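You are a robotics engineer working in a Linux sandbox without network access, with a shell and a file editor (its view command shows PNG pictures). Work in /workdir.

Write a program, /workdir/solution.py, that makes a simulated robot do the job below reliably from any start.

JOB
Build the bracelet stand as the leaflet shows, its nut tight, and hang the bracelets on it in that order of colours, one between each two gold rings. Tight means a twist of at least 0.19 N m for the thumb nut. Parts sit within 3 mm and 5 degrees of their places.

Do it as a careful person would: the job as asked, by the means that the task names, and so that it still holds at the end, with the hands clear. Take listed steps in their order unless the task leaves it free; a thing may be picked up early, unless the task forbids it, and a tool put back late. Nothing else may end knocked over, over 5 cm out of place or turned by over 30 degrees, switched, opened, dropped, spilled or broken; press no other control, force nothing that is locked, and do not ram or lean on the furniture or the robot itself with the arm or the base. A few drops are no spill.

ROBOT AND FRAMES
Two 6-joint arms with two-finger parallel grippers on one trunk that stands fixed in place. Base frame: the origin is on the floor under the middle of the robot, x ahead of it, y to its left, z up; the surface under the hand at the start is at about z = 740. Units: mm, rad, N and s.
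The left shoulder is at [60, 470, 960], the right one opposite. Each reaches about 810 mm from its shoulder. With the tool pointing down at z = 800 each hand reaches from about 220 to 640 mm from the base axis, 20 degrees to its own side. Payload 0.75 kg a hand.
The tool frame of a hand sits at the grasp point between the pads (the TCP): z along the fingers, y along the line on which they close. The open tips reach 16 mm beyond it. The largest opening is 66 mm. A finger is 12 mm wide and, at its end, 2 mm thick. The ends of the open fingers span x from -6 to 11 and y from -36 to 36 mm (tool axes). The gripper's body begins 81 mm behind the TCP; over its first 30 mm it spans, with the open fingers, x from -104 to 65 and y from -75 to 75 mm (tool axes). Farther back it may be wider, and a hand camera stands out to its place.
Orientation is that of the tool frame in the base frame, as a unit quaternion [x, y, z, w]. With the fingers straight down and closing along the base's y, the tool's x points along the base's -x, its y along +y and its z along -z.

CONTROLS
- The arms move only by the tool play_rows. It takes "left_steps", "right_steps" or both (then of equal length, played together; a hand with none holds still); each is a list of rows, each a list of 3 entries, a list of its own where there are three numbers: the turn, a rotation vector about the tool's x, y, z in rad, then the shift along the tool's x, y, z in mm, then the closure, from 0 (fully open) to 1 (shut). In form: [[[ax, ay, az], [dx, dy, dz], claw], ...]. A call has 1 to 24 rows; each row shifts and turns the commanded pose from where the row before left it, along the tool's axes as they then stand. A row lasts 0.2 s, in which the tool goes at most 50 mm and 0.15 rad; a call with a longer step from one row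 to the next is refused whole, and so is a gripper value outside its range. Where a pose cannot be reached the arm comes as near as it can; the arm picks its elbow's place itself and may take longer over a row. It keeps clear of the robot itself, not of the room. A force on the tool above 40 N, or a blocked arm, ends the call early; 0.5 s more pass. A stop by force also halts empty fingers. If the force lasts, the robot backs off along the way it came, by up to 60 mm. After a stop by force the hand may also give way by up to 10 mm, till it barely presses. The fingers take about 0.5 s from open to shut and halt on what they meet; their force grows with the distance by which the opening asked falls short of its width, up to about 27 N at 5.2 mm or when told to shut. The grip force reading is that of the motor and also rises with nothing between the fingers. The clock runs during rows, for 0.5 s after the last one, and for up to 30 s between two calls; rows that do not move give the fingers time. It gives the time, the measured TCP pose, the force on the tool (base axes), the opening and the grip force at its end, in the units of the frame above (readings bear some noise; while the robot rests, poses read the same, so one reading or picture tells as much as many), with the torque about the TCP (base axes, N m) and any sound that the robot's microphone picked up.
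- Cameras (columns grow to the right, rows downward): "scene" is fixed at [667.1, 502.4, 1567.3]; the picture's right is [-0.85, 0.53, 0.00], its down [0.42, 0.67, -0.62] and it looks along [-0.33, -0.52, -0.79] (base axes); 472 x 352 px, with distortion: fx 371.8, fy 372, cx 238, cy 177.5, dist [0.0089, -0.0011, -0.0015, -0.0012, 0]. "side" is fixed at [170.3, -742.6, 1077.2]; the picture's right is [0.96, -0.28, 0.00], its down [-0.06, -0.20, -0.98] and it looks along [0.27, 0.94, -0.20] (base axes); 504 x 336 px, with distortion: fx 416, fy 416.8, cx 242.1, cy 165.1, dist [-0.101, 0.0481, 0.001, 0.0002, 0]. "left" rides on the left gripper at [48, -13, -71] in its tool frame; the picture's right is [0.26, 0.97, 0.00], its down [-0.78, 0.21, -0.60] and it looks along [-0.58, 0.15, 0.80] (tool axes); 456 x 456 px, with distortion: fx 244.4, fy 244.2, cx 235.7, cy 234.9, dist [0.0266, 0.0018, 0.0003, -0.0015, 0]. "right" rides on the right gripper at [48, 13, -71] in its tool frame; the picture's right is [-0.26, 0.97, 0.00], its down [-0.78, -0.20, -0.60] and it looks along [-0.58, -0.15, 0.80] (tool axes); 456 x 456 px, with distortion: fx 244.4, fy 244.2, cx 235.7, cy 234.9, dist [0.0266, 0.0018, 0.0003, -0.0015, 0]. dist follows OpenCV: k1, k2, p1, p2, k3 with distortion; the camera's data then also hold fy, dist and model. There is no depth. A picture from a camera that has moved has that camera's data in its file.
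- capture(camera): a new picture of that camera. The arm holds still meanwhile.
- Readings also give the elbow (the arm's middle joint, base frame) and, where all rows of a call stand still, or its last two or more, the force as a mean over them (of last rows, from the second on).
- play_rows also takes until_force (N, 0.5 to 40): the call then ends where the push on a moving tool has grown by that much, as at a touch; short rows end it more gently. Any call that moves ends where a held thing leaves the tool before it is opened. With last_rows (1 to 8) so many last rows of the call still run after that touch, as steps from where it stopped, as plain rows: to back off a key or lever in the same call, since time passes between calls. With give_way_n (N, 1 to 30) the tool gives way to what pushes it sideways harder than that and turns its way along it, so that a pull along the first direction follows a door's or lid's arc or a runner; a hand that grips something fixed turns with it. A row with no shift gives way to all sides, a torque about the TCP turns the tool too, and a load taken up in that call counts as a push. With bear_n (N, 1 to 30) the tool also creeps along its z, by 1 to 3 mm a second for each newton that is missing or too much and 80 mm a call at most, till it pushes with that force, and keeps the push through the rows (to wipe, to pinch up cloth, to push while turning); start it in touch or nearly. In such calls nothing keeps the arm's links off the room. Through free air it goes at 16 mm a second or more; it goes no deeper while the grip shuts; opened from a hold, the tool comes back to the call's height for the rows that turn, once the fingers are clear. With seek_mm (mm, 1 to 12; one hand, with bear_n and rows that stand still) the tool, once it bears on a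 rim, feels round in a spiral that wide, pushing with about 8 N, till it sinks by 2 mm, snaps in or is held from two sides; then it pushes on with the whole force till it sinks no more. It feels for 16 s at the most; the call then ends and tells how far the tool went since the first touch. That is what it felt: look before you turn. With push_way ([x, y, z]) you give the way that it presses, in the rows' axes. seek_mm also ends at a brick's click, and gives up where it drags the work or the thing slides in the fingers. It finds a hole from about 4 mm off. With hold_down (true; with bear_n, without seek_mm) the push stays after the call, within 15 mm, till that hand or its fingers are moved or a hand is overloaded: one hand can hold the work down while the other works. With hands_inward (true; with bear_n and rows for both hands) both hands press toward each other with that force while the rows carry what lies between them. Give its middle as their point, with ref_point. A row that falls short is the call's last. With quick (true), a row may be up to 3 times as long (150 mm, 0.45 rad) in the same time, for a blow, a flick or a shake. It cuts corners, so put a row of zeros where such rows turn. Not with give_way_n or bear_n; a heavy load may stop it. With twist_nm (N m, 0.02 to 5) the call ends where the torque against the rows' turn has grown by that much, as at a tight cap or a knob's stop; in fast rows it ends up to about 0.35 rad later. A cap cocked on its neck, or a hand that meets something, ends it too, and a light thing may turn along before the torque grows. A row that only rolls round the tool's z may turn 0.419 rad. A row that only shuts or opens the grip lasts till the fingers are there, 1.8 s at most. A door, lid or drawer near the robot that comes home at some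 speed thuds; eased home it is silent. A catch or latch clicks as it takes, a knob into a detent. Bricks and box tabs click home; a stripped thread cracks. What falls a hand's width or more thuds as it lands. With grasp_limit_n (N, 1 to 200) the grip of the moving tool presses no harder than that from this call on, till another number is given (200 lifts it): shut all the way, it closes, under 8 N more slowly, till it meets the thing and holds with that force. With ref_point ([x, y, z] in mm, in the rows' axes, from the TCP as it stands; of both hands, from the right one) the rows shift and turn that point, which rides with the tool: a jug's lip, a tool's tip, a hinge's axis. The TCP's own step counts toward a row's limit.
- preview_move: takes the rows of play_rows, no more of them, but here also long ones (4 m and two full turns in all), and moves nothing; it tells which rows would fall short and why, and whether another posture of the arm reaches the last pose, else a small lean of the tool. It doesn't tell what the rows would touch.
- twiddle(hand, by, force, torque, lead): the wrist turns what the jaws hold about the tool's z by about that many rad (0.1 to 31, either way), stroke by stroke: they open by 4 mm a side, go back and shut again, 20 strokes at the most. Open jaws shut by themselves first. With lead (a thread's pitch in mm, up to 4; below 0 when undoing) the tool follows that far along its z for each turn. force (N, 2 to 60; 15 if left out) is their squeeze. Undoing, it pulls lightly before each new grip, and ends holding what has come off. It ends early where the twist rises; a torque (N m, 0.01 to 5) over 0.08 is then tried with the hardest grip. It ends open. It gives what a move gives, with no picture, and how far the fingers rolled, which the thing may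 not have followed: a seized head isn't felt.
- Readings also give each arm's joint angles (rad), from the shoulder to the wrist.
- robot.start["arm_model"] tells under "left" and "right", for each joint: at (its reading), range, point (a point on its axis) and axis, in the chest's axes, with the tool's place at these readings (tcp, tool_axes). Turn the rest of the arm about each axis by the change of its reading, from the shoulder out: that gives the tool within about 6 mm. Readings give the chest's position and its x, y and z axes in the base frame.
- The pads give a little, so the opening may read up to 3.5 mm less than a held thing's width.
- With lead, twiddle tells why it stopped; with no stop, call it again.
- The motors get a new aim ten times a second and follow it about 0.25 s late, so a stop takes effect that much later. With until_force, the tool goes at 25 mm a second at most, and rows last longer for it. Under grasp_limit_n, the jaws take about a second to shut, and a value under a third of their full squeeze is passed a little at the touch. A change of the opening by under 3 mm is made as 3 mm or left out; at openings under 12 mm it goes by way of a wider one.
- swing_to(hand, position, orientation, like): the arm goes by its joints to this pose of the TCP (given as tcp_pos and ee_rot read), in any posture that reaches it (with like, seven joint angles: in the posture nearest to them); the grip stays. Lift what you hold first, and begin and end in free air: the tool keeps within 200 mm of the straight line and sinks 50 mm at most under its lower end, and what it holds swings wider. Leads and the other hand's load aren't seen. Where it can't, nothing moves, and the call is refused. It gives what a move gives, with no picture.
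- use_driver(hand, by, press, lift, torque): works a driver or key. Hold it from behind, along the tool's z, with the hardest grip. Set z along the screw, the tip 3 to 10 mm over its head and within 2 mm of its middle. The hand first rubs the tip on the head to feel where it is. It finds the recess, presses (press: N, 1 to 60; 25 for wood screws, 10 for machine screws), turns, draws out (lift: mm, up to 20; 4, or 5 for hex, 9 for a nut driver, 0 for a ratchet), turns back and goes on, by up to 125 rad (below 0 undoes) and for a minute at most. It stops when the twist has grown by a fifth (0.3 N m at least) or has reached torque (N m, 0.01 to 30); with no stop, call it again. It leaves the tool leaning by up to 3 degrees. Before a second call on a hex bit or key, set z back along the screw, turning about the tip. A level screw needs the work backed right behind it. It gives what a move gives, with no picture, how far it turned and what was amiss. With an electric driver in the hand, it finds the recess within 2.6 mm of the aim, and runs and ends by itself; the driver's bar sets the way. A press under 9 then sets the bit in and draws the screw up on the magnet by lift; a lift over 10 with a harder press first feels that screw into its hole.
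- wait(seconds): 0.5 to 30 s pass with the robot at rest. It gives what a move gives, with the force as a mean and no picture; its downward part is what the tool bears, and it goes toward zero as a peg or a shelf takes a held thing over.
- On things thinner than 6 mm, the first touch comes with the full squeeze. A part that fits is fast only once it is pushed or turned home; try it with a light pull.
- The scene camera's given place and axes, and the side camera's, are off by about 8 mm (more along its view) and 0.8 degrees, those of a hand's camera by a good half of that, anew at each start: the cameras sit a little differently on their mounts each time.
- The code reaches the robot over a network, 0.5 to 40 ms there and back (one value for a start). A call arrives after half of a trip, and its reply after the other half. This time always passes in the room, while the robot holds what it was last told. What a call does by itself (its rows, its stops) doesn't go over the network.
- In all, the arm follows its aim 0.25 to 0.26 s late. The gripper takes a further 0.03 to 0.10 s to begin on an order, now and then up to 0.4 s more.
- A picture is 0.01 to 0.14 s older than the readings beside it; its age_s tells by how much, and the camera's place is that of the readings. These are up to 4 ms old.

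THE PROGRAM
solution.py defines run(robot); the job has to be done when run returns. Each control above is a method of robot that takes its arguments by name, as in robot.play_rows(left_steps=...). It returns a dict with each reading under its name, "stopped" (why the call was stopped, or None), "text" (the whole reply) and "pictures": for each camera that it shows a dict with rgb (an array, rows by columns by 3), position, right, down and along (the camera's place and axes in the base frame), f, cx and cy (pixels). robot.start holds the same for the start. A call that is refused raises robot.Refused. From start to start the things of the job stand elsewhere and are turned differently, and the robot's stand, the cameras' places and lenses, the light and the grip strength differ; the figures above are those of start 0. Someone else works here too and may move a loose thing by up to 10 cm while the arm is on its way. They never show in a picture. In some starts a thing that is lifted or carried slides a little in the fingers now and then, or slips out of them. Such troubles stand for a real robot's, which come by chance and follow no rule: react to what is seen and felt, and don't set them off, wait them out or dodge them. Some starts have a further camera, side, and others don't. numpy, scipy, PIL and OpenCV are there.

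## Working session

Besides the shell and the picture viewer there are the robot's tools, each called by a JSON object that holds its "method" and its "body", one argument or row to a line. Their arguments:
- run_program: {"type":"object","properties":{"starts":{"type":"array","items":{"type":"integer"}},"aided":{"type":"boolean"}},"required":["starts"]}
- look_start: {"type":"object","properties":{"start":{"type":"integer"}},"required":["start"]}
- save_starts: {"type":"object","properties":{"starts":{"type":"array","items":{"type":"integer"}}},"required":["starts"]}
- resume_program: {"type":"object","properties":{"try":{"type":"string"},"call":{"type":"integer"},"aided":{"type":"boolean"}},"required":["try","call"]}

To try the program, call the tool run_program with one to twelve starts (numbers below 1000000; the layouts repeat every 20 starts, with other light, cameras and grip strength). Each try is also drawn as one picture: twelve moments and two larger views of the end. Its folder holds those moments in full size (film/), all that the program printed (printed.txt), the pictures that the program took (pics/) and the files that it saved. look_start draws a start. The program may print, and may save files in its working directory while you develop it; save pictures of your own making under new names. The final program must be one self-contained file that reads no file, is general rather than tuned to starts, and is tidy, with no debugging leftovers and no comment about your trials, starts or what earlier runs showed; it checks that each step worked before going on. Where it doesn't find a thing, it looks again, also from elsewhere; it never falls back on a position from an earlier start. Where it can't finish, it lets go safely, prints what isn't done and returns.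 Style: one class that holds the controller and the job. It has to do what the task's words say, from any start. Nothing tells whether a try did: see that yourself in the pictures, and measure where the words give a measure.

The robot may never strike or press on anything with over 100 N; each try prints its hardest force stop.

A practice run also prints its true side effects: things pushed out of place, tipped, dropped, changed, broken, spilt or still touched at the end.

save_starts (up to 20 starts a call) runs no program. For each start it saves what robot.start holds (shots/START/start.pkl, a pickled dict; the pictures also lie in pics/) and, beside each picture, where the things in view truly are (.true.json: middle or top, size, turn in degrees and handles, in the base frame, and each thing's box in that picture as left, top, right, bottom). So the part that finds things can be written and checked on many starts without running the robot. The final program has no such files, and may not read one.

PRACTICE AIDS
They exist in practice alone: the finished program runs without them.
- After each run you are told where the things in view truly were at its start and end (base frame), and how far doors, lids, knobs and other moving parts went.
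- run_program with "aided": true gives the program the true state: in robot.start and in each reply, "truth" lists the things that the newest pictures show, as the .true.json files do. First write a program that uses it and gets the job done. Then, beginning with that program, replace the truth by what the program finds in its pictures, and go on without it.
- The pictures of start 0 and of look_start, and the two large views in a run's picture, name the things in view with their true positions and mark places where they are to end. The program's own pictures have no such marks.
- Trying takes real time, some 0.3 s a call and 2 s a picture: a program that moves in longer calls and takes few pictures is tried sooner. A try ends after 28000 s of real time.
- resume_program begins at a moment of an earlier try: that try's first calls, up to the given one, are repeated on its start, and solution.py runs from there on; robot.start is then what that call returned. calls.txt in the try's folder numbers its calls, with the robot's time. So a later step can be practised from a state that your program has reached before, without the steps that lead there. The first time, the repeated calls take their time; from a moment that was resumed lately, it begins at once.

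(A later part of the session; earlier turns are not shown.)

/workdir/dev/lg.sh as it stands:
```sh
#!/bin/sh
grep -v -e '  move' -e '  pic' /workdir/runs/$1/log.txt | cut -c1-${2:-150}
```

{"method": "run_program", "body": {
  "starts": [201,205,216,207,209,206,200,202,203,204,208,210],
  "aided": true
}}

```text
start 201: the program ran to its end; ended at 1382 s after 806 calls; force stops 0; side effects: none; picture: runs/065_start201/film.png
truly, at the start (base frame, mm): square post middle [638.0, -175.0, 846.0], turned -90.0 degrees; square sleeve middle [370.0, 42.0, 748.0], turned 132.0 degrees; velvet bar middle [430.0, 35.0, 780.0], turned -90.0 degrees; bead bracelet middle [527.0, 230.0, 792.0], turned -178.0 degrees; bead bracelet middle [527.0, -210.0, 792.0], turned -178.0 degrees; bead bracelet middle [527.0, -110.0, 792.0], turned -178.0 degrees; bead bracelet middle [527.0, 280.0, 792.0], turned -178.0 degrees; bead bracelet middle [527.0, 180.0, 792.0], turned -178.0 degrees; bead bracelet middle [527.0, -160.0, 792.0], turned -178.0 degrees; thumb nut middle [631.0, 245.0, 760.0], turned -30.0 degrees; bracelet board middle [535.0, 35.0, 761.0], turned -90.0 degrees; marble foot middle [595.0, 35.0, 765.0], turned -90.0 degrees
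truly, at the end (base frame, mm): square post middle [595.0, 35.0, 850.0], turned -90.0 degrees; square sleeve middle [595.0, 35.0, 786.0], turned 88.0 degrees; velvet bar middle [595.0, 34.0, 913.0], turned -91.0 degrees; bead bracelet middle [596.0, 138.0, 905.0], turned 0.0 degrees; bead bracelet middle [596.0, 106.0, 905.0], turned -180.0 degrees; bead bracelet middle [595.0, 74.0, 905.0], turned -179.0 degrees; bead bracelet middle [595.0, -5.0, 905.0], turned 179.0 degrees; bead bracelet middle [594.0, -36.0, 905.0], turned 179.0 degrees; bead bracelet middle [593.0, -69.0, 905.0], turned -2.0 degrees; thumb nut middle [595.0, 35.0, 941.0], turned 170.0 degrees
cpu 97.443044142

start 205: the program ran to its end; ended at 1318 s after 752 calls; force stops 0; side effects: none; picture: runs/065_start205/film.png
truly, at the start (base frame, mm): square post middle [638.0, -175.0, 846.0], turned -90.0 degrees; square sleeve middle [564.0, 356.0, 748.0], turned 64.0 degrees; velvet bar middle [430.0, 35.0, 780.0], turned -90.0 degrees; bead bracelet middle [527.0, 230.0, 792.0], turned -178.0 degrees; bead bracelet middle [527.0, -210.0, 792.0], turned -178.0 degrees; bead bracelet middle [527.0, -110.0, 792.0], turned -178.0 degrees; bead bracelet middle [527.0, 280.0, 792.0], turned -178.0 degrees; bead bracelet middle [527.0, 180.0, 792.0], turned -178.0 degrees; bead bracelet middle [527.0, -160.0, 792.0], turned -178.0 degrees; thumb nut middle [635.0, 260.0, 760.0], turned 90.0 degrees; bracelet board middle [535.0, 35.0, 761.0], turned -90.0 degrees; marble foot middle [595.0, 35.0, 765.0], turned -90.0 degrees
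truly, at the end (base frame, mm): square post middle [595.0, 35.0, 850.0], turned -91.0 degrees; square sleeve middle [595.0, 35.0, 786.0], turned 89.0 degrees; velvet bar middle [595.0, 35.0, 913.0], turned -90.0 degrees; bead bracelet middle [595.0, 138.0, 905.0], turned 0.0 degrees; bead bracelet middle [595.0, 106.0, 905.0], turned -179.0 degrees; bead bracelet middle [595.0, 73.0, 905.0], turned -179.0 degrees; bead bracelet middle [595.0, -4.0, 905.0], turned 180.0 degrees; bead bracelet middle [595.0, -36.0, 905.0], turned 179.0 degrees; bead bracelet middle [595.0, -69.0, 905.0], turned -2.0 degrees; thumb nut middle [595.0, 35.0, 941.0], turned 144.0 degrees
cpu 82.501998649

start 216: the program ran to its end; ended at 1753 s after 882 calls; force stops 0; side effects: none; picture: runs/065_start216/film.png
truly, at the start (base frame, mm): square post middle [638.0, -175.0, 846.0], turned -90.0 degrees; square sleeve middle [371.0, 32.0, 748.0], turned 61.0 degrees; velvet bar middle [430.0, 35.0, 780.0], turned -90.0 degrees; bead bracelet middle [527.0, 230.0, 792.0], turned -178.0 degrees; bead bracelet middle [527.0, -210.0, 792.0], turned -178.0 degrees; bead bracelet middle [527.0, -110.0, 792.0], turned -178.0 degrees; bead bracelet middle [527.0, 280.0, 792.0], turned -178.0 degrees; bead bracelet middle [527.0, 180.0, 792.0], turned -178.0 degrees; bead bracelet middle [527.0, -160.0, 792.0], turned -178.0 degrees; thumb nut middle [635.0, 260.0, 760.0], turned 90.0 degrees; bracelet board middle [535.0, 35.0, 761.0], turned -90.0 degrees; marble foot middle [595.0, 35.0, 765.0], turned -90.0 degrees
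truly, at the end (base frame, mm): square post middle [595.0, 35.0, 850.0], turned -90.0 degrees; square sleeve middle [595.0, 35.0, 786.0], turned 178.0 degrees; velvet bar middle [595.0, 35.0, 913.0], turned -91.0 degrees; bead bracelet middle [597.0, 140.0, 905.0], turned 1.0 degrees; bead bracelet middle [596.0, 107.0, 905.0], turned 180.0 degrees; bead bracelet middle [595.0, 74.0, 905.0], turned 180.0 degrees; bead bracelet middle [594.0, -3.0, 905.0], turned 178.0 degrees; bead bracelet middle [593.0, -37.0, 905.0], turned 178.0 degrees; bead bracelet middle [593.0, -67.0, 905.0], turned -2.0 degrees; thumb nut middle [595.0, 35.0, 941.0], turned 143.0 degrees
Mishap: the sleeve is not where it should be.
[ 207.0] TROUBLE sleeve the sleeve is not where it should be ['mount:1977', 'lower:1954', 'bring:1937', 'fetch:1869', 'pick_up:1798', 'take:1753', 'watch:1735']
Mishap: the sleeve is not where it should be.
[ 404.6] TROUBLE sleeve the sleeve is not where it should be ['mount:1977', 'lower:1954', 'bring:1937', 'fetch:1869', 'pick_up:1798', 'take:1753', 'watch:1735']
cpu 165.10894091999998

start 207: the program ran to its end; ended at 1334 s after 729 calls; force stops 0; side effects: none; picture: runs/065_start207/film.png
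truly, at the start (base frame, mm): square post middle [588.0, -125.0, 846.0], turned -90.0 degrees; square sleeve middle [634.0, 311.0, 756.0], turned -90.0 degrees; velvet bar middle [380.0, 85.0, 780.0], turned -90.0 degrees; bead bracelet middle [477.0, 280.0, 792.0], turned -173.0 degrees; bead bracelet middle [477.0, -160.0, 792.0], turned -173.0 degrees; bead bracelet middle [477.0, -60.0, 792.0], turned -173.0 degrees; bead bracelet middle [477.0, 330.0, 792.0], turned -173.0 degrees; bead bracelet middle [477.0, 230.0, 792.0], turned -173.0 degrees; bead bracelet middle [477.0, -110.0, 792.0], turned -173.0 degrees; thumb nut middle [578.0, 330.0, 760.0], turned 36.0 degrees; bracelet board middle [485.0, 85.0, 761.0], turned -90.0 degrees; marble foot middle [545.0, 85.0, 765.0], turned -90.0 degrees
truly, at the end (base frame, mm): square post middle [545.0, 85.0, 850.0], turned -91.0 degrees; square sleeve middle [545.0, 85.0, 786.0], turned -1.0 degrees; velvet bar middle [545.0, 85.0, 913.0], turned -89.0 degrees; bead bracelet middle [544.0, 189.0, 905.0], turned 1.0 degrees; bead bracelet middle [544.0, 158.0, 905.0], turned -178.0 degrees; bead bracelet middle [544.0, 124.0, 905.0], turned 1.0 degrees; bead bracelet middle [545.0, 47.0, 905.0], turned -179.0 degrees; bead bracelet middle [545.0, 13.0, 905.0], turned 179.0 degrees; bead bracelet middle [546.0, -18.0, 905.0], turned 0.0 degrees; thumb nut middle [545.0, 85.0, 941.0], turned 82.0 degrees; oil vial middle [495.0, -595.0, 774.0], turned -90.0 degrees; bracelet board middle [485.0, 85.0, 761.0], turned -90.0 degrees
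cpu 115.504937914

start 209: the program ran to its end; ended at 1352 s after 763 calls; force stops 0; side effects: none; picture: runs/065_start209/film.png
truly, at the start (base frame, mm): square post middle [588.0, -175.0, 846.0], turned -90.0 degrees; square sleeve middle [463.0, 138.0, 760.0], turned 78.0 degrees; velvet bar middle [380.0, 35.0, 780.0], turned -90.0 degrees; bead bracelet middle [477.0, 230.0, 792.0], turned -175.0 degrees; bead bracelet middle [477.0, -210.0, 792.0], turned -175.0 degrees; bead bracelet middle [477.0, -110.0, 792.0], turned -175.0 degrees; bead bracelet middle [477.0, 280.0, 792.0], turned -175.0 degrees; bead bracelet middle [477.0, 180.0, 792.0], turned -175.0 degrees; bead bracelet middle [477.0, -160.0, 792.0], turned -175.0 degrees; thumb nut middle [572.0, 267.0, 760.0], turned -85.0 degrees; bracelet board middle [485.0, 35.0, 761.0], turned -90.0 degrees; marble foot middle [545.0, 35.0, 765.0], turned -90.0 degrees
truly, at the end (base frame, mm): square post middle [545.0, 35.0, 850.0], turned -91.0 degrees; square sleeve middle [545.0, 35.0, 786.0], turned 88.0 degrees; velvet bar middle [545.0, 35.0, 913.0], turned -91.0 degrees; bead bracelet middle [547.0, 138.0, 905.0], turned -1.0 degrees; bead bracelet middle [547.0, 105.0, 905.0], turned 180.0 degrees; bead bracelet middle [546.0, 74.0, 905.0], turned 180.0 degrees; bead bracelet middle [544.0, -3.0, 905.0], turned 179.0 degrees; bead bracelet middle [543.0, -36.0, 905.0], turned 178.0 degrees; bead bracelet middle [543.0, -68.0, 905.0], turned -3.0 degrees; thumb nut middle [545.0, 35.0, 941.0], turned -35.0 degrees
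cpu 97.955979356

start 206: the program ran to its end; ended at 1262 s after 706 calls; force stops 0; side effects: none; picture: runs/065_start206/film.png
truly, at the start (base frame, mm): square post middle [538.0, -125.0, 846.0], turned -90.0 degrees; square sleeve middle [586.0, -31.0, 755.0], turned -93.0 degrees; velvet bar middle [330.0, 85.0, 780.0], turned -90.0 degrees; bead bracelet middle [427.0, 280.0, 792.0], turned 179.0 degrees; bead bracelet middle [427.0, -160.0, 792.0], turned 179.0 degrees; bead bracelet middle [427.0, -60.0, 792.0], turned 179.0 degrees; bead bracelet middle [427.0, 330.0, 792.0], turned 179.0 degrees; bead bracelet middle [427.0, 230.0, 792.0], turned 179.0 degrees; bead bracelet middle [427.0, -110.0, 792.0], turned 179.0 degrees; thumb nut middle [535.0, 310.0, 760.0], turned 90.0 degrees; bracelet board middle [435.0, 85.0, 761.0], turned -90.0 degrees; marble foot middle [495.0, 85.0, 765.0], turned -90.0 degrees; bracelet stand leaflet middle [719.0, 97.0, 873.0], turned -90.0 degrees
truly, at the end (base frame, mm): square post middle [495.0, 85.0, 850.0], turned -90.0 degrees; square sleeve middle [495.0, 85.0, 786.0], turned -1.0 degrees; velvet bar middle [495.0, 85.0, 913.0], turned -90.0 degrees; bead bracelet middle [496.0, 188.0, 905.0], turned 0.0 degrees; bead bracelet middle [495.0, 156.0, 905.0], turned -179.0 degrees; bead bracelet middle [496.0, 124.0, 905.0], turned 0.0 degrees; bead bracelet middle [495.0, 47.0, 905.0], turned -1.0 degrees; bead bracelet middle [494.0, 15.0, 905.0], turned -1.0 degrees; bead bracelet middle [494.0, -18.0, 905.0], turned -1.0 degrees; thumb nut middle [495.0, 85.0, 941.0], turned 161.0 degrees; oil vial middle [445.0, -595.0, 774.0], turned -90.0 degrees; bracelet board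 middle [435.0, 85.0, 761.0], turned -90.0 degrees; polish bottle middle [545.0, -560.0, 781.0], turned -90.0 degrees; marble foot middle [495.0, 85.0, 765.0], turned -90.0 degrees
Mishap: the nut is not where it should be.
[ 364.9] TROUBLE nut the nut is not where it should be ['tighten:2080', 'start_nut:1998', 'bring:1937', 'fetch:1869', 'pick_up:1798', 'take:1753', 'watch:1735']
cpu 107.273911829

start 200: the program ran to its end; ended at 1208 s after 702 calls; force stops 0; side effects: none; picture: runs/065_start200/film.png
truly, at the start (base frame, mm): square post middle [538.0, -175.0, 846.0], turned -90.0 degrees; square sleeve middle [461.0, 324.0, 760.0], turned 131.0 degrees; velvet bar middle [330.0, 35.0, 780.0], turned -90.0 degrees; bead bracelet middle [427.0, 230.0, 792.0], turned -171.0 degrees; bead bracelet middle [427.0, -210.0, 792.0], turned -171.0 degrees; bead bracelet middle [427.0, -110.0, 792.0], turned -171.0 degrees; bead bracelet middle [427.0, 280.0, 792.0], turned -171.0 degrees; bead bracelet middle [427.0, 180.0, 792.0], turned -171.0 degrees; bead bracelet middle [427.0, -160.0, 792.0], turned -171.0 degrees; thumb nut middle [535.0, 260.0, 760.0], turned 90.0 degrees; bracelet board middle [435.0, 35.0, 761.0], turned -90.0 degrees; marble foot middle [495.0, 35.0, 765.0], turned -90.0 degrees; bracelet stand leaflet middle [714.0, -20.0, 873.0], turned -85.0 degrees
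truly, at the end (base frame, mm): square post middle [495.0, 35.0, 850.0], turned -90.0 degrees; square sleeve middle [495.0, 35.0, 786.0], turned 179.0 degrees; velvet bar middle [495.0, 35.0, 913.0], turned -90.0 degrees; bead bracelet middle [496.0, 137.0, 905.0], turned 0.0 degrees; bead bracelet middle [496.0, 107.0, 905.0], turned 180.0 degrees; bead bracelet middle [496.0, 74.0, 905.0], turned -179.0 degrees; bead bracelet middle [495.0, -4.0, 905.0], turned 179.0 degrees; bead bracelet middle [495.0, -36.0, 905.0], turned 179.0 degrees; bead bracelet middle [494.0, -68.0, 905.0], turned -2.0 degrees; thumb nut middle [495.0, 35.0, 941.0], turned 137.0 degrees
cpu 93.43667093900001

start 202: the program ran to its end; ended at 1381 s after 778 calls; force stops 0; side effects: none; picture: runs/065_start202/film.png
truly, at the start (base frame, mm): square post middle [538.0, -175.0, 846.0], turned -90.0 degrees; square sleeve middle [390.0, 336.0, 756.0], turned -38.0 degrees; velvet bar middle [330.0, 35.0, 780.0], turned -90.0 degrees; bead bracelet middle [427.0, 230.0, 792.0], turned -173.0 degrees; bead bracelet middle [427.0, -210.0, 792.0], turned -173.0 degrees; bead bracelet middle [427.0, -110.0, 792.0], turned -173.0 degrees; bead bracelet middle [427.0, 280.0, 792.0], turned -173.0 degrees; bead bracelet middle [427.0, 180.0, 792.0], turned -173.0 degrees; bead bracelet middle [427.0, -160.0, 792.0], turned -173.0 degrees; thumb nut middle [550.0, 249.0, 760.0], turned 124.0 degrees; bracelet board middle [435.0, 35.0, 761.0], turned -90.0 degrees; marble foot middle [495.0, 35.0, 765.0], turned -90.0 degrees; bracelet stand leaflet middle [721.0, -33.0, 873.0], turned -82.0 degrees
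truly, at the end (base frame, mm): square post middle [495.0, 35.0, 850.0], turned -91.0 degrees; square sleeve middle [495.0, 35.0, 786.0], turned -91.0 degrees; velvet bar middle [495.0, 35.0, 913.0], turned -91.0 degrees; bead bracelet middle [497.0, 139.0, 905.0], turned -1.0 degrees; bead bracelet middle [496.0, 107.0, 905.0], turned 179.0 degrees; bead bracelet middle [496.0, 75.0, 905.0], turned 180.0 degrees; bead bracelet middle [494.0, -3.0, 905.0], turned 178.0 degrees; bead bracelet middle [493.0, -36.0, 905.0], turned 177.0 degrees; bead bracelet middle [492.0, -69.0, 905.0], turned -3.0 degrees; thumb nut middle [495.0, 35.0, 941.0], turned 148.0 degrees; oil vial middle [445.0, -645.0, 774.0], turned -90.0 degrees
cpu 99.429309523

start 203: the program ran to its end; ended at 1363 s after 765 calls; force stops 0; side effects: none; picture: runs/065_start203/film.png
truly, at the start (base frame, mm): square post middle [538.0, -175.0, 846.0], turned -90.0 degrees; square sleeve middle [521.0, 312.0, 760.0], turned 178.0 degrees; velvet bar middle [330.0, 35.0, 780.0], turned -90.0 degrees; bead bracelet middle [427.0, 230.0, 792.0], turned -172.0 degrees; bead bracelet middle [427.0, -210.0, 792.0], turned -172.0 degrees; bead bracelet middle [427.0, -110.0, 792.0], turned -172.0 degrees; bead bracelet middle [427.0, 280.0, 792.0], turned -172.0 degrees; bead bracelet middle [427.0, 180.0, 792.0], turned -172.0 degrees; bead bracelet middle [427.0, -160.0, 792.0], turned -172.0 degrees; thumb nut middle [535.0, 260.0, 760.0], turned 90.0 degrees; bracelet board middle [435.0, 35.0, 761.0], turned -90.0 degrees; marble foot middle [495.0, 35.0, 765.0], turned -90.0 degrees; bracelet stand leaflet middle [712.0, -48.0, 873.0], turned -84.0 degrees
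truly, at the end (base frame, mm): square post middle [494.0, 35.0, 850.0], turned -91.0 degrees; square sleeve middle [495.0, 35.0, 786.0], turned -91.0 degrees; velvet bar middle [494.0, 35.0, 913.0], turned -89.0 degrees; bead bracelet middle [493.0, 140.0, 905.0], turned 1.0 degrees; bead bracelet middle [493.0, 106.0, 905.0], turned -179.0 degrees; bead bracelet middle [494.0, 74.0, 905.0], turned -179.0 degrees; bead bracelet middle [495.0, -4.0, 905.0], turned -180.0 degrees; bead bracelet middle [495.0, -36.0, 905.0], turned 180.0 degrees; bead bracelet middle [495.0, -68.0, 905.0], turned -1.0 degrees; thumb nut middle [494.0, 35.0, 941.0], turned 128.0 degrees
cpu 94.136480394

start 204: the program ran to its end; ended at 1345 s after 819 calls; force stops 0; side effects: none; picture: runs/065_start204/film.png
truly, at the start (base frame, mm): square post middle [538.0, -175.0, 846.0], turned -90.0 degrees; square sleeve middle [600.0, 329.0, 748.0], turned -50.0 degrees; velvet bar middle [330.0, 35.0, 780.0], turned -90.0 degrees; bead bracelet middle [427.0, 230.0, 792.0], turned -178.0 degrees; bead bracelet middle [427.0, -210.0, 792.0], turned -178.0 degrees; bead bracelet middle [427.0, -110.0, 792.0], turned -178.0 degrees; bead bracelet middle [427.0, 280.0, 792.0], turned -178.0 degrees; bead bracelet middle [427.0, 180.0, 792.0], turned -178.0 degrees; bead bracelet middle [427.0, -160.0, 792.0], turned -178.0 degrees; thumb nut middle [527.0, 241.0, 760.0], turned -166.0 degrees; bracelet board middle [435.0, 35.0, 761.0], turned -90.0 degrees; marble foot middle [495.0, 35.0, 765.0], turned -90.0 degrees
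truly, at the end (base frame, mm): square post middle [495.0, 35.0, 850.0], turned -91.0 degrees; square sleeve middle [495.0, 35.0, 786.0], turned -90.0 degrees; velvet bar middle [495.0, 35.0, 913.0], turned -89.0 degrees; bead bracelet middle [493.0, 137.0, 905.0], turned 1.0 degrees; bead bracelet middle [493.0, 107.0, 905.0], turned -177.0 degrees; bead bracelet middle [494.0, 75.0, 905.0], turned -178.0 degrees; bead bracelet middle [496.0, -3.0, 905.0], turned -179.0 degrees; bead bracelet middle [496.0, -35.0, 905.0], turned -179.0 degrees; bead bracelet middle [497.0, -68.0, 905.0], turned 0.0 degrees; thumb nut middle [495.0, 35.0, 941.0], turned -106.0 degrees
cpu 113.351358761

start 208: the program ran to its end; ended at 1359 s after 745 calls; force stops 0; side effects: none; picture: runs/065_start208/film.png
truly, at the start (base frame, mm): square post middle [538.0, -175.0, 846.0], turned -90.0 degrees; square sleeve middle [576.0, 343.0, 754.0], turned 151.0 degrees; velvet bar middle [330.0, 35.0, 780.0], turned -90.0 degrees; bead bracelet middle [427.0, 230.0, 792.0], turned -174.0 degrees; bead bracelet middle [427.0, -210.0, 792.0], turned -174.0 degrees; bead bracelet middle [427.0, -110.0, 792.0], turned -174.0 degrees; bead bracelet middle [427.0, 280.0, 792.0], turned -174.0 degrees; bead bracelet middle [427.0, 180.0, 792.0], turned -174.0 degrees; bead bracelet middle [427.0, -160.0, 792.0], turned -174.0 degrees; thumb nut middle [535.0, 260.0, 760.0], turned 90.0 degrees; bracelet board middle [435.0, 35.0, 761.0], turned -90.0 degrees; marble foot middle [495.0, 35.0, 765.0], turned -90.0 degrees; bracelet stand leaflet middle [731.0, 43.0, 873.0], turned -95.0 degrees
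truly, at the end (base frame, mm): square post middle [495.0, 35.0, 850.0], turned -91.0 degrees; square sleeve middle [495.0, 35.0, 786.0], turned 89.0 degrees; velvet bar middle [495.0, 35.0, 913.0], turned -91.0 degrees; bead bracelet middle [496.0, 139.0, 905.0], turned 1.0 degrees; bead bracelet middle [495.0, 106.0, 905.0], turned 180.0 degrees; bead bracelet middle [495.0, 74.0, 905.0], turned -180.0 degrees; bead bracelet middle [495.0, -3.0, 905.0], turned 179.0 degrees; bead bracelet middle [494.0, -36.0, 905.0], turned 179.0 degrees; bead bracelet middle [494.0, -69.0, 905.0], turned -1.0 degrees; thumb nut middle [495.0, 35.0, 941.0], turned 132.0 degrees; oil vial middle [445.0, -645.0, 774.0], turned -90.0 degrees
Mishap: the sleeve is not where it should be.
[ 117.8] TROUBLE sleeve the sleeve is not where it should be ['mount:1977', 'lower:1954', 'bring:1937', 'fetch:1869', 'pick_up:1798', 'take:1753', 'watch:1735']
cpu 116.942890116

start 210: the program ran to its end; ended at 1354 s after 745 calls; force stops 0; side effects: none; picture: runs/065_start210/film.png
truly, at the start (base frame, mm): square post middle [538.0, -175.0, 846.0], turned -90.0 degrees; square sleeve middle [523.0, -130.0, 760.0], turned -167.0 degrees; velvet bar middle [330.0, 35.0, 780.0], turned -90.0 degrees; bead bracelet middle [427.0, 230.0, 792.0], turned -90.0 degrees; bead bracelet middle [427.0, -210.0, 792.0], turned -91.0 degrees; bead bracelet middle [427.0, -110.0, 792.0], turned -91.0 degrees; bead bracelet middle [427.0, 280.0, 792.0], turned -90.0 degrees; bead bracelet middle [427.0, 180.0, 792.0], turned -90.0 degrees; bead bracelet middle [427.0, -160.0, 792.0], turned -91.0 degrees; thumb nut middle [543.0, 244.0, 760.0], turned 48.0 degrees;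 bracelet board middle [435.0, 35.0, 761.0], turned -90.0 degrees; marble foot middle [495.0, 35.0, 765.0], turned -90.0 degrees; bracelet stand leaflet middle [732.0, 46.0, 873.0], turned -99.0 degrees
truly, at the end (base frame, mm): square post middle [495.0, 35.0, 850.0], turned -91.0 degrees; square sleeve middle [495.0, 35.0, 786.0], turned 179.0 degrees; velvet bar middle [495.0, 35.0, 913.0], turned -90.0 degrees; bead bracelet middle [495.0, 139.0, 905.0], turned 2.0 degrees; bead bracelet middle [495.0, 107.0, 905.0], turned -179.0 degrees; bead bracelet middle [495.0, 74.0, 905.0], turned -179.0 degrees; bead bracelet middle [495.0, -4.0, 905.0], turned 180.0 degrees; bead bracelet middle [495.0, -37.0, 905.0], turned 179.0 degrees; bead bracelet middle [494.0, -68.0, 905.0], turned -2.0 degrees; thumb nut middle [495.0, 35.0, 941.0], turned 147.0 degrees; oil vial middle [445.0, -645.0, 774.0], turned -90.0 degrees
Mishap: the nut is not where it should be.
[ 321.4] TROUBLE nut the nut is not where it should be ['tighten:2080', 'start_nut:1998', 'bring:1937', 'fetch:1869', 'pick_up:1798', 'take:1753', 'watch:1735']
cpu 102.203629156
```

```bash
cd /workdir && for r in runs/065*; do echo $r $(grep -c "PECK post" $r/log.txt) $(grep -c "PECK sleeve" $r/log.txt) $(grep -c "PECK bar" $r/log.txt) $(grep -c "PECK nut" $r/log.txt) $(grep -c CAUGHT $r/log.txt); grep -h "FOOT\|ASKEW" $r/log.txt | cut -c10-170; grep -h CHECK $r/log.txt | sed 's/, \[[-0-9., ]*\])/)/g' | cut -c10-250; done; sh dev/lg.sh 065_start216 170 | grep -A22 "MARK post"
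```

```text
runs/065_start200 1 1 1 1 0
FOOT [60.11, -0.14, 26.0, 0.03, 0.05, -0.03] 1.17 [-0.54, 0.11, 135.15, -0.1, -0.21, -1.64] ('true', [136.0, -92.0, -91.0, -90.0])
ASKEW 0.88 [-0.2, -0.1, 134.85, 0.0, 0.05, -1.36] ('true', [136.0, -92.0, -91.0, -90.0])
ASKEW 0.16 [0.13, -0.15, 134.86, 0.05, 0.26, -0.18] ('true', [137.0, -90.0, -90.0, -90.0])
CHECK [-0.1, 0.35, 134.92, -0.09, -0.08, -0.39] [([-0.3, 0.1, 0.1]), ([0.1, -0.3, 0.2]), ([-0.2, -0.1, -0.1]), ([-0.2, 0.4, 0.3]), ([-0.9, 0.1, -0.1]), ([-0.1, -1.1, 0.3])]
runs/065_start201 2 2 1 1 0
FOOT [59.71, -0.48, 26.25, 0.03, -0.02, -1.12] 0.88 [-0.25, -0.01, 134.96, -0.14, -0.16, -1.32] ('true', [168.0, -92.0, -92.0, -91.0])
ASKEW 0.9 [0.37, 0.07, 134.92, -0.07, 0.18, -1.29] ('true', [168.0, -92.0, -92.0, -91.0])
ASKEW 0.35 [0.46, -0.03, 134.99, -0.02, 0.32, 0.33] ('true', [170.0, -91.0, -90.0, -91.0])
CHECK [-0.21, -0.01, 134.99, -0.01, -0.22, 0.53] [([-0.3, -0.4, 0.2]), ([-0.3, 0.3, 0.2]), ([-0.3, 0.2, 0.1]), ([-0.1, 0.2, 0.0]), ([-0.6, -0.2, -0.1]), ([0.1, 0.0, -0.4])]
runs/065_start202 1 1 1 1 0
FOOT [60.03, -0.02, 26.06, 0.01, -0.0, -0.3] 0.42 [-0.43, -0.21, 135.11, 0.14, -0.21, -0.44] ('true', [148.0, -91.0, -90.0, -90.0])
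CHECK [-0.33, 0.15, 134.94, -0.02, -0.2, -0.94] [([-0.2, 0.7, 0.1]), ([-0.1, 0.1, 0.2]), ([-0.1, -0.2, 0.1]), ([-0.1, 0.3, 0.2]), ([-0.7, -1.1, -0.4]), ([-0.1, 1.0, 0.3])]
runs/065_start203 1 1 1 1 0
FOOT [59.72, -0.07, 26.16, 0.02, -0.09, -0.45] 0.98 [-0.14, -0.03, 135.08, 0.05, -0.15, 1.56] ('true', [129.0, -89.0, -91.0, -91.0])
ASKEW 1.0 [-0.45, 0.39, 134.99, -0.12, -0.31, 1.4] ('true', [129.0, -89.0, -91.0, -91.0])
ASKEW 0.43 [-0.91, 0.43, 135.15, -0.13, -0.46, 0.18] ('true', [127.0, -90.0, -92.0, -91.0])
CHECK [-0.22, 0.32, 134.98, -0.09, -0.1, 1.09] [([-0.3, 0.3, 0.2]), ([-0.1, -0.5, 0.2]), ([-0.3, 0.4, 0.0]), ([-0.5, -0.2, -0.1]), ([-1.0, 0.2, -0.1]), ([0.1, 1.0, 0.1])]
runs/065_start204 1 2 1 1 0
FOOT [60.1, -0.03, 26.12, -0.0, -0.07, -0.06] 0.61 [-0.43, -0.21, 135.1, 0.13, -0.1, 0.76] ('true', [-106.0, -89.0, -91.0, -90.0])
ASKEW 0.35 [0.2, -0.01, 134.89, 0.02, 0.26, 0.46] ('true', [-106.0, -89.0, -91.0, -90.0])
ASKEW 0.65 [-0.27, 0.23, 135.03, -0.08, -0.0, 0.93] ('true', [-106.0, -89.0, -90.0, -90.0])
ASKEW 0.18 [-0.05, -0.29, 135.13, 0.08, 0.09, 0.17] ('true', [-106.0, -89.0, -91.0, -90.0])
CHECK [-0.43, 0.29, 134.98, 0.04, -0.16, 1.39] [([-0.4, 0.5, 0.3]), ([-0.3, 0.3, 0.2]), ([-0.3, 0.8, 0.1]), ([-1.0, 1.1, -0.1]), ([-0.2, -0.9, 0.2]), ([-0.1, -0.2, 0.3])]
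CHECK [-0.21, 0.06, 135.1, -0.05, -0.09, 1.09] [([-0.4, 0.7, 0.2]), ([-0.2, 0.4, 0.2]), ([-0.3, 0.9, 0.1]), ([-1.0, 0.9, 0.0]), ([-0.2, -0.7, 0.2]), ([-0.1, -0.6, 0.2])]
runs/065_start205 1 1 1 1 0
FOOT [59.88, -0.02, 26.18, 0.03, -0.03, -0.07] 0.15 [-0.1, 0.41, 135.07, -0.03, -0.05, 0.04] ('true', [144.0, -90.0, -91.0, -90.0])
CHECK [-0.07, 0.16, 135.02, -0.05, -0.06, 0.25] [([-0.4, -0.1, 0.0]), ([-0.1, -0.3, 0.2]), ([-0.3, 0.1, 0.0]), ([-0.2, 0.3, 0.3]), ([-0.4, -0.4, -0.2]), ([0.3, -0.3, 0.3])]
runs/065_start206 4 1 1 1 0
FOOT [60.03, 0.38, 26.08, -0.02, 0.14, -0.06] 1.35 [-0.84, -0.06, 135.09, 0.01, -0.29, -1.78] ('true', [160.0, -92.0, -92.0, -90.0])
ASKEW 1.12 [0.58, -0.07, 135.03, 0.06, 0.23, -1.55] ('true', [160.0, -92.0, -92.0, -90.0])
ASKEW 0.24 [0.51, -0.38, 135.04, 0.15, 0.18, 0.04] ('true', [162.0, -90.0, -90.0, -90.0])
CHECK [-1.05, 0.2, 135.02, -0.09, -0.18, -0.46] [([0.3, 0.4, 0.0]), ([0.4, 0.1, 0.1]), ([-0.1, 0.5, -0.0]), ([-0.8, -0.0, 0.4]), ([-0.0, -0.1, -0.0]), ([-0.4, 0.1, 0.3])]
runs/065_start207 1 1 1 1 0
FOOT [59.34, 0.66, 26.33, 0.01, -0.02, -0.11] 0.86 [-0.3, -0.33, 135.1, 0.15, -0.13, 1.24] ('true', [82.0, -89.0, -91.0, -90.0])
ASKEW 0.73 [0.48, -0.2, 134.97, 0.02, 0.18, 0.95] ('true', [82.0, -89.0, -91.0, -90.0])
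ASKEW 0.23 [0.31, -0.27, 135.07, 0.08, 0.13, 0.18] ('true', [82.0, -90.0, -92.0, -90.0])
CHECK [-0.99, 0.65, 135.13, -0.09, -0.33, 0.69] [([-0.2, 0.9, 0.1]), ([-0.3, 0.0, 0.2]), ([-0.6, -0.7, -0.1]), ([-0.2, 1.1, 0.1]), ([-0.1, -0.2, -0.4]), ([-0.1, 0.5, 0.1])]
runs/065_start208 1 1 1 1 0
FOOT [59.9, 0.06, 26.2, -0.02, 0.13, -0.15] 0.6 [-0.61, 0.33, 134.9, -0.03, -0.21, -0.65] ('true', [132.0, -91.0, -91.0, -90.0])
ASKEW 0.7 [0.38, 0.32, 134.85, -0.12, 0.29, -0.93] ('true', [132.0, -91.0, -91.0, -90.0])
ASKEW 0.25 [0.38, 0.06, 134.6, -0.04, 0.35, -0.11] ('true', [132.0, -90.0, -90.0, -90.0])
CHECK [-0.36, 0.19, 134.75, -0.01, -0.15, -0.6] [([-0.2, 0.3, 0.3]), ([-0.4, -0.6, 0.3]), ([0.3, -0.3, 0.2]), ([-0.8, 0.1, 0.2]), ([0.1, -1.3, 0.1]), ([-0.6, 0.6, 0.2])]
runs/065_start209 1 1 2 1 0
FOOT [59.9, -0.13, 26.18, 0.02, -0.02, -0.24] 0.54 [-0.57, -0.09, 135.08, 0.09, -0.23, -0.59] ('true', [-34.0, -91.0, -91.0, -90.0])
CHECK [-0.28, -0.01, 135.09, -0.09, -0.18, -1.18] [([-0.5, 0.7, 0.1]), ([-0.3, 0.2, 0.1]), ([-0.4, 0.2, -0.1]), ([-0.1, -0.6, 0.1]), ([-0.5, 0.3, -0.1]), ([0.2, 0.1, 0.2])]
runs/065_start210 1 1 1 1 0
FOOT [60.05, 0.05, 26.11, 0.0, 0.05, -0.09] 0.41 [-0.43, 0.11, 135.31, -0.02, -0.14, -0.42] ('true', [147.0, -90.0, -91.0, -90.0])
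CHECK [-0.38, 0.14, 135.16, -0.03, -0.23, -0.11] [([-0.1, 0.1, -0.0]), ([-0.6, 0.4, 0.1]), ([-0.3, -1.1, -0.1]), ([-0.5, 0.7, -0.3]), ([-0.7, -0.4, -0.2]), ([-0.8, 0.3, -0.0])]
runs/065_start216 3 1 1 1 0
FOOT [59.91, 0.16, 26.16, -0.05, 0.04, -0.68] 1.19 [-0.23, 0.05, 135.09, -0.08, -0.07, -1.84] ('true', [142.0, -93.0, -92.0, -91.0])
ASKEW 1.3 [-0.2, -0.21, 134.97, 0.07, 0.04, -2.06] ('true', [142.0, -93.0, -92.0, -91.0])
ASKEW 0.16 [0.01, -0.36, 134.97, 0.16, 0.13, -0.02] ('true', [144.0, -90.0, -89.0, -91.0])
CHECK [0.28, 0.16, 134.96, 0.11, 0.04, -0.08] [([-0.3, 0.4, 0.2]), ([-0.1, -0.5, -0.0]), ([-0.2, -1.2, 0.2]), ([-0.2, 0.4, -0.1]), ([-0.3, 0.6, 0.3]), ([0.3, 1.1, 0.0])]
[ 112.9] MARK post call 75
[ 125.5] NOT FOUND sleeve  [(1.15, [0.4], [-163.0, 0.0, -4.0], [0.0, 0.0, 1.0]), (1.14, [0.4], [-165.0, 0.0, -4.0], [0.0, 0.0, 1.0])]
[ 144.1] FOUND sleeve [-164.06, -2.72, -4.0, -0.0, 0.05, -116.99] [(1.16, [0.45], [-163.0, -3.0, -4.0], [0.0, 0.0, 1.0]), (1.16, [0.45], [-172.0, -3.0, -4.0], [0.0, 0.0, 
[ 144.1] PICK sleeve left 8.1 [ 7.  -3.6 -6.1] [-164.06, -2.72, -4.0, -0.0, 0.05, -116.99]
[ 175.2] TURN sleeve left -3.2 width 31.4
[ 175.2] PUT sleeve 7.505853669491195 [-107.7  206.5    8. ]
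[ 197.0] FOUND sleeve [142.31, 124.75, 10.15, 37.84, 34.49, 74.83] [(1.19, [0.43], [-110.0, 204.0, 8.0], [0.0, 0.0, 1.0]), (1.16, [0.42], [-110.0, 204.0, 8.0], [0.0, 0.0,
[ 197.0] PICK sleeve left -19.6 [ 5.9 -1.2 -8. ] [142.31, 124.75, 10.15, 37.84, 34.49, 74.83]
[ 207.0] TROUBLE sleeve the sleeve is not where it should be ['mount:1977', 'lower:1954', 'bring:1937', 'fetch:1869', 'pick_up:1798', 'take:1753', 'watch:1735']
[ 207.0] MARK trouble_sleeve1 call 114
[ 243.1] NOT FOUND sleeve  [(1.1, [0.04, 0.41], [60.0, -0.0, 176.0], [0.0, 0.0, 1.0]), (1.0, [0.03, 0.38], [60.0, -0.0, 176.0], [0.0, 0.0, 1.0])]
[ 273.8] NOT FOUND sleeve  [(1.1, [0.22, 0.34], [61.0, -0.0, 116.0], [0.0, -0.0, 1.0]), (0.89, [0.2, 0.24, 0.06], [60.0, -0.0, 46.0], [0.0, -0.0, 1.0])]
[ 304.9] NOT FOUND sleeve  [(2.22, [0.42, 0.56], [247.0, -77.0, 10.0], [-0.8, 0.1, -0.6]), (1.22, [0.12, 0.37], [60.0, 0.0, 176.0], [-0.0, 0.0, 1.0])]
[ 333.6] NOT FOUND sleeve  [(1.88, [0.31, 0.42], [227.0, -73.0, 7.0], [0.6, -0.1, 0.8]), (1.88, [0.31, 0.42], [227.0, -73.0, 7.0], [0.6, -0.1, 0.8])]
[ 358.8] FOUND sleeve [-109.29, 204.78, 7.44, -1.34, 2.13, -155.8] [(5.64, [0.38, 0.75, 0.74], [-109.0, 205.0, 7.0], [0.1, 0.0, 1.0]), (0.75, [0.0, 0.36], [59.0, 0.0, 116
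[ 386.0] FOUND sleeve [-109.12, 204.95, 8.05, -1.1, 1.17, -155.57] [(6.1, [0.54, 0.72, 0.69], [-109.0, 205.0, 7.0], [0.0, -0.0, 1.0]), (6.1, [0.54, 0.72, 0.69], [-109.0, 
[ 394.4] FOUND sleeve [149.74, 198.73, 0.89, -0.66, 30.1, 3.7] [(1.42, [0.64], [158.0, 219.0, 2.0], [0.3, 0.0, 0.9]), (1.36, [0.59], [150.0, 219.0, 3.0], [0.5, 0.0, 0.8])
[ 394.4] PICK sleeve left -3.8 [ 5.   0.4 -8.7] [149.74, 198.73, 0.89, -0.66, 30.1, 3.7]
[ 404.6] TROUBLE sleeve the sleeve is not where it should be ['mount:1977', 'lower:1954', 'bring:1937', 'fetch:1869', 'pick_up:1798', 'take:1753', 'watch:1735']
[ 404.6] MARK trouble_sleeve2 call 172
[ 437.8] NOT FOUND sleeve  [(0.37, [0.2], [60.0, -0.0, 46.0], [0.0, 0.0, 1.0]), (0.33, [0.2], [60.0, -0.0, 34.0], [0.0, 0.0, 1.0])]
[ 467.9] NOT FOUND sleeve  [(1.02, [0.22, 0.22, 0.17], [60.0, -0.0, 76.0], [0.0, -0.0, 1.0]), (0.93, [0.24, 0.25, 0.07], [60.0, -0.0, 76.0], [0.0, -0.0, 1.0])]
[ 498.8] FOUND sleeve [-109.14, 205.13, 7.34, 1.24, 0.9, 24.16] [(6.04, [0.48, 0.74, 0.78], [-109.0, 205.0, 8.0], [-0.0, -0.0, 1.0]), (0.81, [0.0, 0.4], [59.0, 0.0, 116.0
```

```bash
cd /workdir && grep -n " pic " runs/065_start216/log.txt | awk -F'[][]' '($2+0==125.5||$2+0==197.0||$2+0==394.4){print substr($0,1,90)}'; cat dev/pv.py
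```

```text
97:[ 125.5]   pic 43 left  board:0.81/124/5,5 foot:0.87/46/3,3 post:0.55/24/2,2
124:[ 197.0]   pic 53 left  board:0.82/155/5,5 foot:0.78/46/3,3 post:0.70/46/0,0
176:[ 394.4]   pic 70 left  board:0.82/154/2,2 foot:0.80/44/2,2 post:0.67/42/0,0
import sys,cv2,numpy as np,glob
run=glob.glob('/workdir/runs/%s_*'%sys.argv[1])[0] if '_' not in sys.argv[1] else '/workdir/runs/'+sys.argv[1]
cols=int(sys.argv[2]); size=int(sys.argv[3]); ims=[]
for n in sys.argv[4:]:
    im=cv2.imread('%s/o%03d.jpg'%(run,int(n))); im=cv2.resize(im,(size,size),interpolation=cv2.INTER_AREA)
    cv2.putText(im,n,(size-45,size-8),0,.6,(0,255,255),2); ims.append(im)
while len(ims)%cols: ims.append(ims[0]*0)
cv2.imwrite('/workdir/v/a.png',np.vstack([np.hstack(ims[i:i+cols]) for i in range(0,len(ims),cols)]))
```

```bash
cd /workdir && python dev/pv.py 065_start216 3 520 43 53 70
```

```text
(no output)
```

View /workdir/v/a.png

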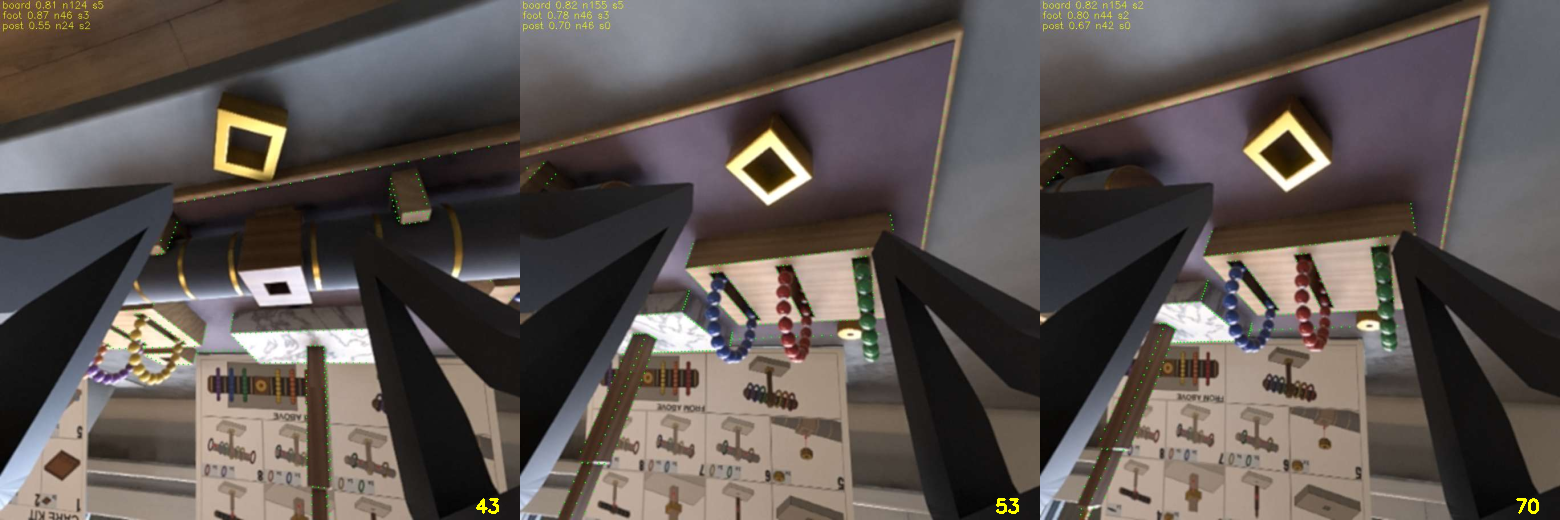

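```bash
cd /workdir && sed -n 1,175p src/b_pictures.py; sed -n 1,15p dev/debug.py
```

```text
# ---------------------------------------------------------------- pictures

QUARTER_TURN = np.float32([[0, 1], [-1, 0]])


def camera_pose(picture):
    axes = np.array([picture['right'], picture['down'], picture['along']]).T
    return pose(picture['position'], Rotation.from_matrix(axes).as_matrix())


def project(picture, points):
    """The pixels of points given in the camera's axes."""
    x, y = np.moveaxis(points[..., :2] / np.maximum(points[..., 2:], 1e-3), -1, 0)
    k1, k2, p1, p2, k3 = picture['dist']
    r2 = np.minimum(x * x + y * y, 2.5)
    scale = 1 + r2 * (k1 + r2 * (k2 + r2 * k3))
    u = x * scale + 2 * p1 * x * y + p2 * (r2 + 2 * x * x)
    v = y * scale + 2 * p2 * x * y + p1 * (r2 + 2 * y * y)
    return np.stack([picture['f'] * u + picture['cx'], picture['fy'] * v + picture['cy']], -1)


def in_view(picture, points, border=4):
    size = np.array(picture['rgb'].shape[1::-1])
    pixels = project(picture, points)
    return (points[..., 2] > 15) & np.all((pixels > border) & (pixels < size - 1 - border), -1)


def pick(image, pixels):
    """The values of an image at a grid of pixels."""
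    pixels = pixels.astype(np.float32)
    return cv2.remap(image, pixels[..., 0], pixels[..., 1], cv2.INTER_LINEAR,
                     borderMode=cv2.BORDER_REPLICATE)


def hue(colour):
    return cv2.cvtColor(np.float32([[colour]]), cv2.COLOR_RGB2HSV)[0, 0, 0]


def hue_gap(a, b):
    return abs((a - b + 180) % 360 - 180)


def goldness(picture):
    """How golden each pixel is, from 0 to 1."""
    red, green, blue = np.moveaxis(np.log(cv2.GaussianBlur(picture['rgb'], (0, 0), 0.8) + 8.), 2, 0)
    glare = np.clip((green - 5.4) / 0.15, 0, 1)
    return (np.clip((2.5 + 3 * glare) * (green - blue) - 0.6 + 0.3 * glare, 0, 1)
            * (red > green - 0.05) * (red - green < 0.9 * (green - blue)))


def likeness(picture, name):
    """How well each pixel's colour suits a part, from 0 to 1."""
    if name not in HUES:
        return goldness(picture) * (name in GOLDEN)
    smooth = cv2.GaussianBlur(picture['rgb'].astype(np.float32) + 8, (0, 0), 0.8)
    hues, saturation, _ = cv2.split(cv2.cvtColor(smooth, cv2.COLOR_RGB2HSV))
    off = hue_gap(hues, HUES[name]) / (11 if HUES[name] < 60 else 18)
    return np.clip(2 - off, 0, 1) * np.clip(5 * saturation - 1.5, 0, 1)


def contour(picture, thing, eye, spacing):
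    """Points along a shape's edges and outlines as seen from the eye, about spacing pixels apart.

    Also gives their tangents and the number of the line that each lies on."""
    lines = [thing.edges]
    for a, b, radius in thing.rods:
        axis = unit(b - a)
        out = eye - a - axis * ((eye - a) @ axis)
        ratio = min(radius / norm(out), 1)
        for side in (1, -1):
            way = ratio * unit(out) + side * np.sqrt(1 - ratio ** 2) * np.cross(axis, unit(out))
            lines.append([(a + radius * way, b + radius * way)])
    lines = np.concatenate(lines)
    rays = unit(lines - eye)
    counts = (norm(rays[:, 0] - rays[:, 1], axis=1) * picture['f'] / spacing + 0.5).astype(int)
    line = np.repeat(np.arange(len(lines)), counts)
    share = (np.arange(len(line)) - np.repeat(np.cumsum(counts) - counts, counts) + 1)
    along = (lines[:, 1] - lines[:, 0])[line]
    points, tangents = lines[line, 0] + along * (share / (counts[line] + 1))[:, None], unit(along)
    if len(thing.beads):
        sight = unit(eye - thing.beads)[:, None]
        across = unit(np.cross(sight, (0.3, 0.1, 0.9)))
        ring = circle(1, 2, 0, 10)
        out = ring[:, :1] * across + ring[:, 1:2] * np.cross(sight, across)
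        points = (thing.beads[:, None] + BEAD_RADIUS * out).reshape(-1, 3)
        tangents = np.cross(sight, out).reshape(-1, 3)
        line = np.repeat(np.arange(len(thing.beads)), len(ring))
    return points, tangents, line


def image_motion(picture, at, points, tangents):
    """Pixels and normals of contour points of a thing whose pose in the camera is at, and how
    the pixels move with that pose."""
    seen = apply(at, points)
    pixels = project(picture, seen)
    along = unit(project(picture, apply(at, points + 0.1 * tangents)) - pixels)
    slopes = np.concatenate([np.broadcast_to(np.eye(2), (len(seen), 2, 2)),
                             -seen[:, :2, None] / seen[:, 2:, None]], axis=2)
    slopes = slopes * picture['f'] / seen[:, 2:, None] @ at[:3, :3]
    jacobian = np.concatenate([slopes, np.cross(points[:, None], slopes)], axis=2)
    return pixels, along @ QUARTER_TURN, jacobian


def edge_strength(picture, level):
    """Edge strength above its surroundings, for eight normals, at 1 / 2 ** level of full size and
    with a border of zeros."""
    if 'strength' not in picture:
        image = cv2.GaussianBlur(np.log(picture['rgb'].astype(np.float32) + 15), (0, 0), 0.7)
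        dx, dy = (cv2.Sobel(image, -1, *order, scale=1 / 8) for order in ((1, 0), (0, 1)))
        xx, xy, yy = (cv2.transform(a, np.ones((1, 3))) for a in (dx * dx, dx * dy, dy * dy))
        size = np.sqrt(xx + yy) + 1e-6
        size = picture.get('unknown', 1) / (size + 0.03 + cv2.GaussianBlur(size, (0, 0), 4)) / size
        maps = [np.maximum((xx - yy) * np.cos(a) + 2 * xy * np.sin(a), 0) * size
                for a in np.arange(8, dtype=np.float32) * np.float32(np.pi / 4)]
        pyramid = [cv2.GaussianBlur(np.dstack(maps), (0, 0), 0.7)]
        for _ in range(3):
            pyramid.append(cv2.pyrDown(pyramid[-1]))
        border = ((1, 1), (1, 1), (0, 0))
        picture['strength'] = [np.pad(a - cv2.blur(a, (11, 11)), border) * 1.6 ** k
                               for k, a in enumerate(pyramid)]
    return picture['strength'][level]


def strength_at(picture, level, pixels, normals):
    """The strength of edges with these normals at these pixels."""
    strength = edge_strength(picture, level)
    bins = np.rint(np.arctan2(normals[..., 1], normals[..., 0]) * 8 / np.pi).astype(int) % 8
    u, v = (np.clip(pixels[..., k] / 2 ** level + 1.5, 0, strength.shape[1 - k] - 1).astype(int)
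            for k in (0, 1))
    return strength[v, u, bins]


def rough_fit(picture, at, covariance, points, tangents, random):
    """Searches the poses that the covariance allows for those whose contour lies on edges."""
    pixels, normals, jacobian = image_motion(picture, at, points, tangents)
    moves = (jacobian @ np.linalg.cholesky(covariance)).reshape(-1, 6)
    _, sizes, modes = np.linalg.svd(moves / np.sqrt(len(points)), full_matrices=False)
    blur, tried = max(norm(sizes), 1.), random.normal(size=(2000, 6)) * 1.3 * (sizes > 0.4)
    while True:
        blur *= 0.6
        level = int(np.clip(np.log2(blur / 1.2), 0, 3))
        shifted = pixels + (tried @ modes @ moves.T).reshape(len(tried), -1, 2)
        score = strength_at(picture, level, shifted, normals).mean(1) - 0.001 * (tried ** 2).sum(1)
        best = tried[np.argsort(-score)[:40]]
        if blur < 0.5:
            return at @ motion(np.linalg.cholesky(covariance) @ (best[:5].mean(0) @ modes))
        jitter = np.minimum(0.45 * blur / (sizes + 1e-9), 0.7) * (sizes > 0.4)
        varied = np.repeat(best, 20, axis=0) + random.normal(size=(800, 6)) * jitter
        tried = np.vstack([best, varied])


def find_edges(picture, pixels, normals, reach):
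    """Looks along each normal for the likeliest edge within reach: its pixel and its weight."""
    if 'linear' not in picture:
        picture['linear'] = (picture['rgb'].astype(np.float32) / 255) ** 2.2
    steps = np.arange(-reach - 2, reach + 2.1, 0.25)
    line = pixels[:, None] + normals[:, None] * steps[:, None]
    along = (normals @ QUARTER_TURN)[:, None]
    profile = sum(pick(picture['linear'], line + k * along) for k in (-1, 0, 1)) / 3
    slope = 4 * norm(gaussian_filter1d(profile, 2, axis=1, order=1), axis=2)
    before, here, after = slope[:, :-2], slope[:, 1:-1], slope[:, 2:]
    steps = steps[1:-1]
    score = ((here >= before) & (here > after) & (abs(steps) <= reach)) * np.sqrt(here) \
        * np.exp(-0.5 * (steps / (0.6 * reach)) ** 2)
    index = np.arange(len(pixels)), score.argmax(1)
    a, b, c = before[index], here[index], after[index]
    found = steps[index[1]] + 0.125 * np.clip((a - c) / (a - 2 * b + c - 1e-12), -1, 1)
    contrast = b / (norm(profile.mean(1), axis=1) + 0.02) * (score[index] > 0)
    return pixels + normals * found[:, None], np.clip((contrast - 0.05) / 0.15, 0, 1)


def distinctness(pixels, normals, points, line):
    """How much each contour point counts. Lines that fall together in the picture count as one."""
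    i, j = KDTree(pixels).query_pairs(4, output_type='ndarray').T
    close = (abs(((pixels[i] - pixels[j]) * normals[i]).sum(1)) < 2) \

# ---- development only
import zlib, pickle, time, traceback, os
T0=time.time()
np.set_printoptions(linewidth=200,suppress=True,precision=1)
def overlay(b,picture,fits):
    im=picture['rgb'].copy(); im=cv2.resize(im,None,fx=2,fy=2,interpolation=cv2.INTER_CUBIC); y=14
    for name,fit in fits:
        if name!='fingers' and name in b.shapes:
            at=b.relative(name,picture['camera'])[0]
            P=b.visible_contour(picture,name,at)[0]
            for u in project(picture,apply(at,P))*2+.5: cv2.circle(im,(int(round(u[0])),int(round(u[1]))),1,(0,255,0) if fit and fit.share>.42 else (255,0,0),-1)
        if fit: cv2.putText(im,'%s %.2f n%d s%.0f'%(name,fit.share,fit.count,getattr(fit,'surprise',0)),(4,y),0,.55,(255,255,0),1); y+=18
    return im
class Enough(BaseException): pass
```

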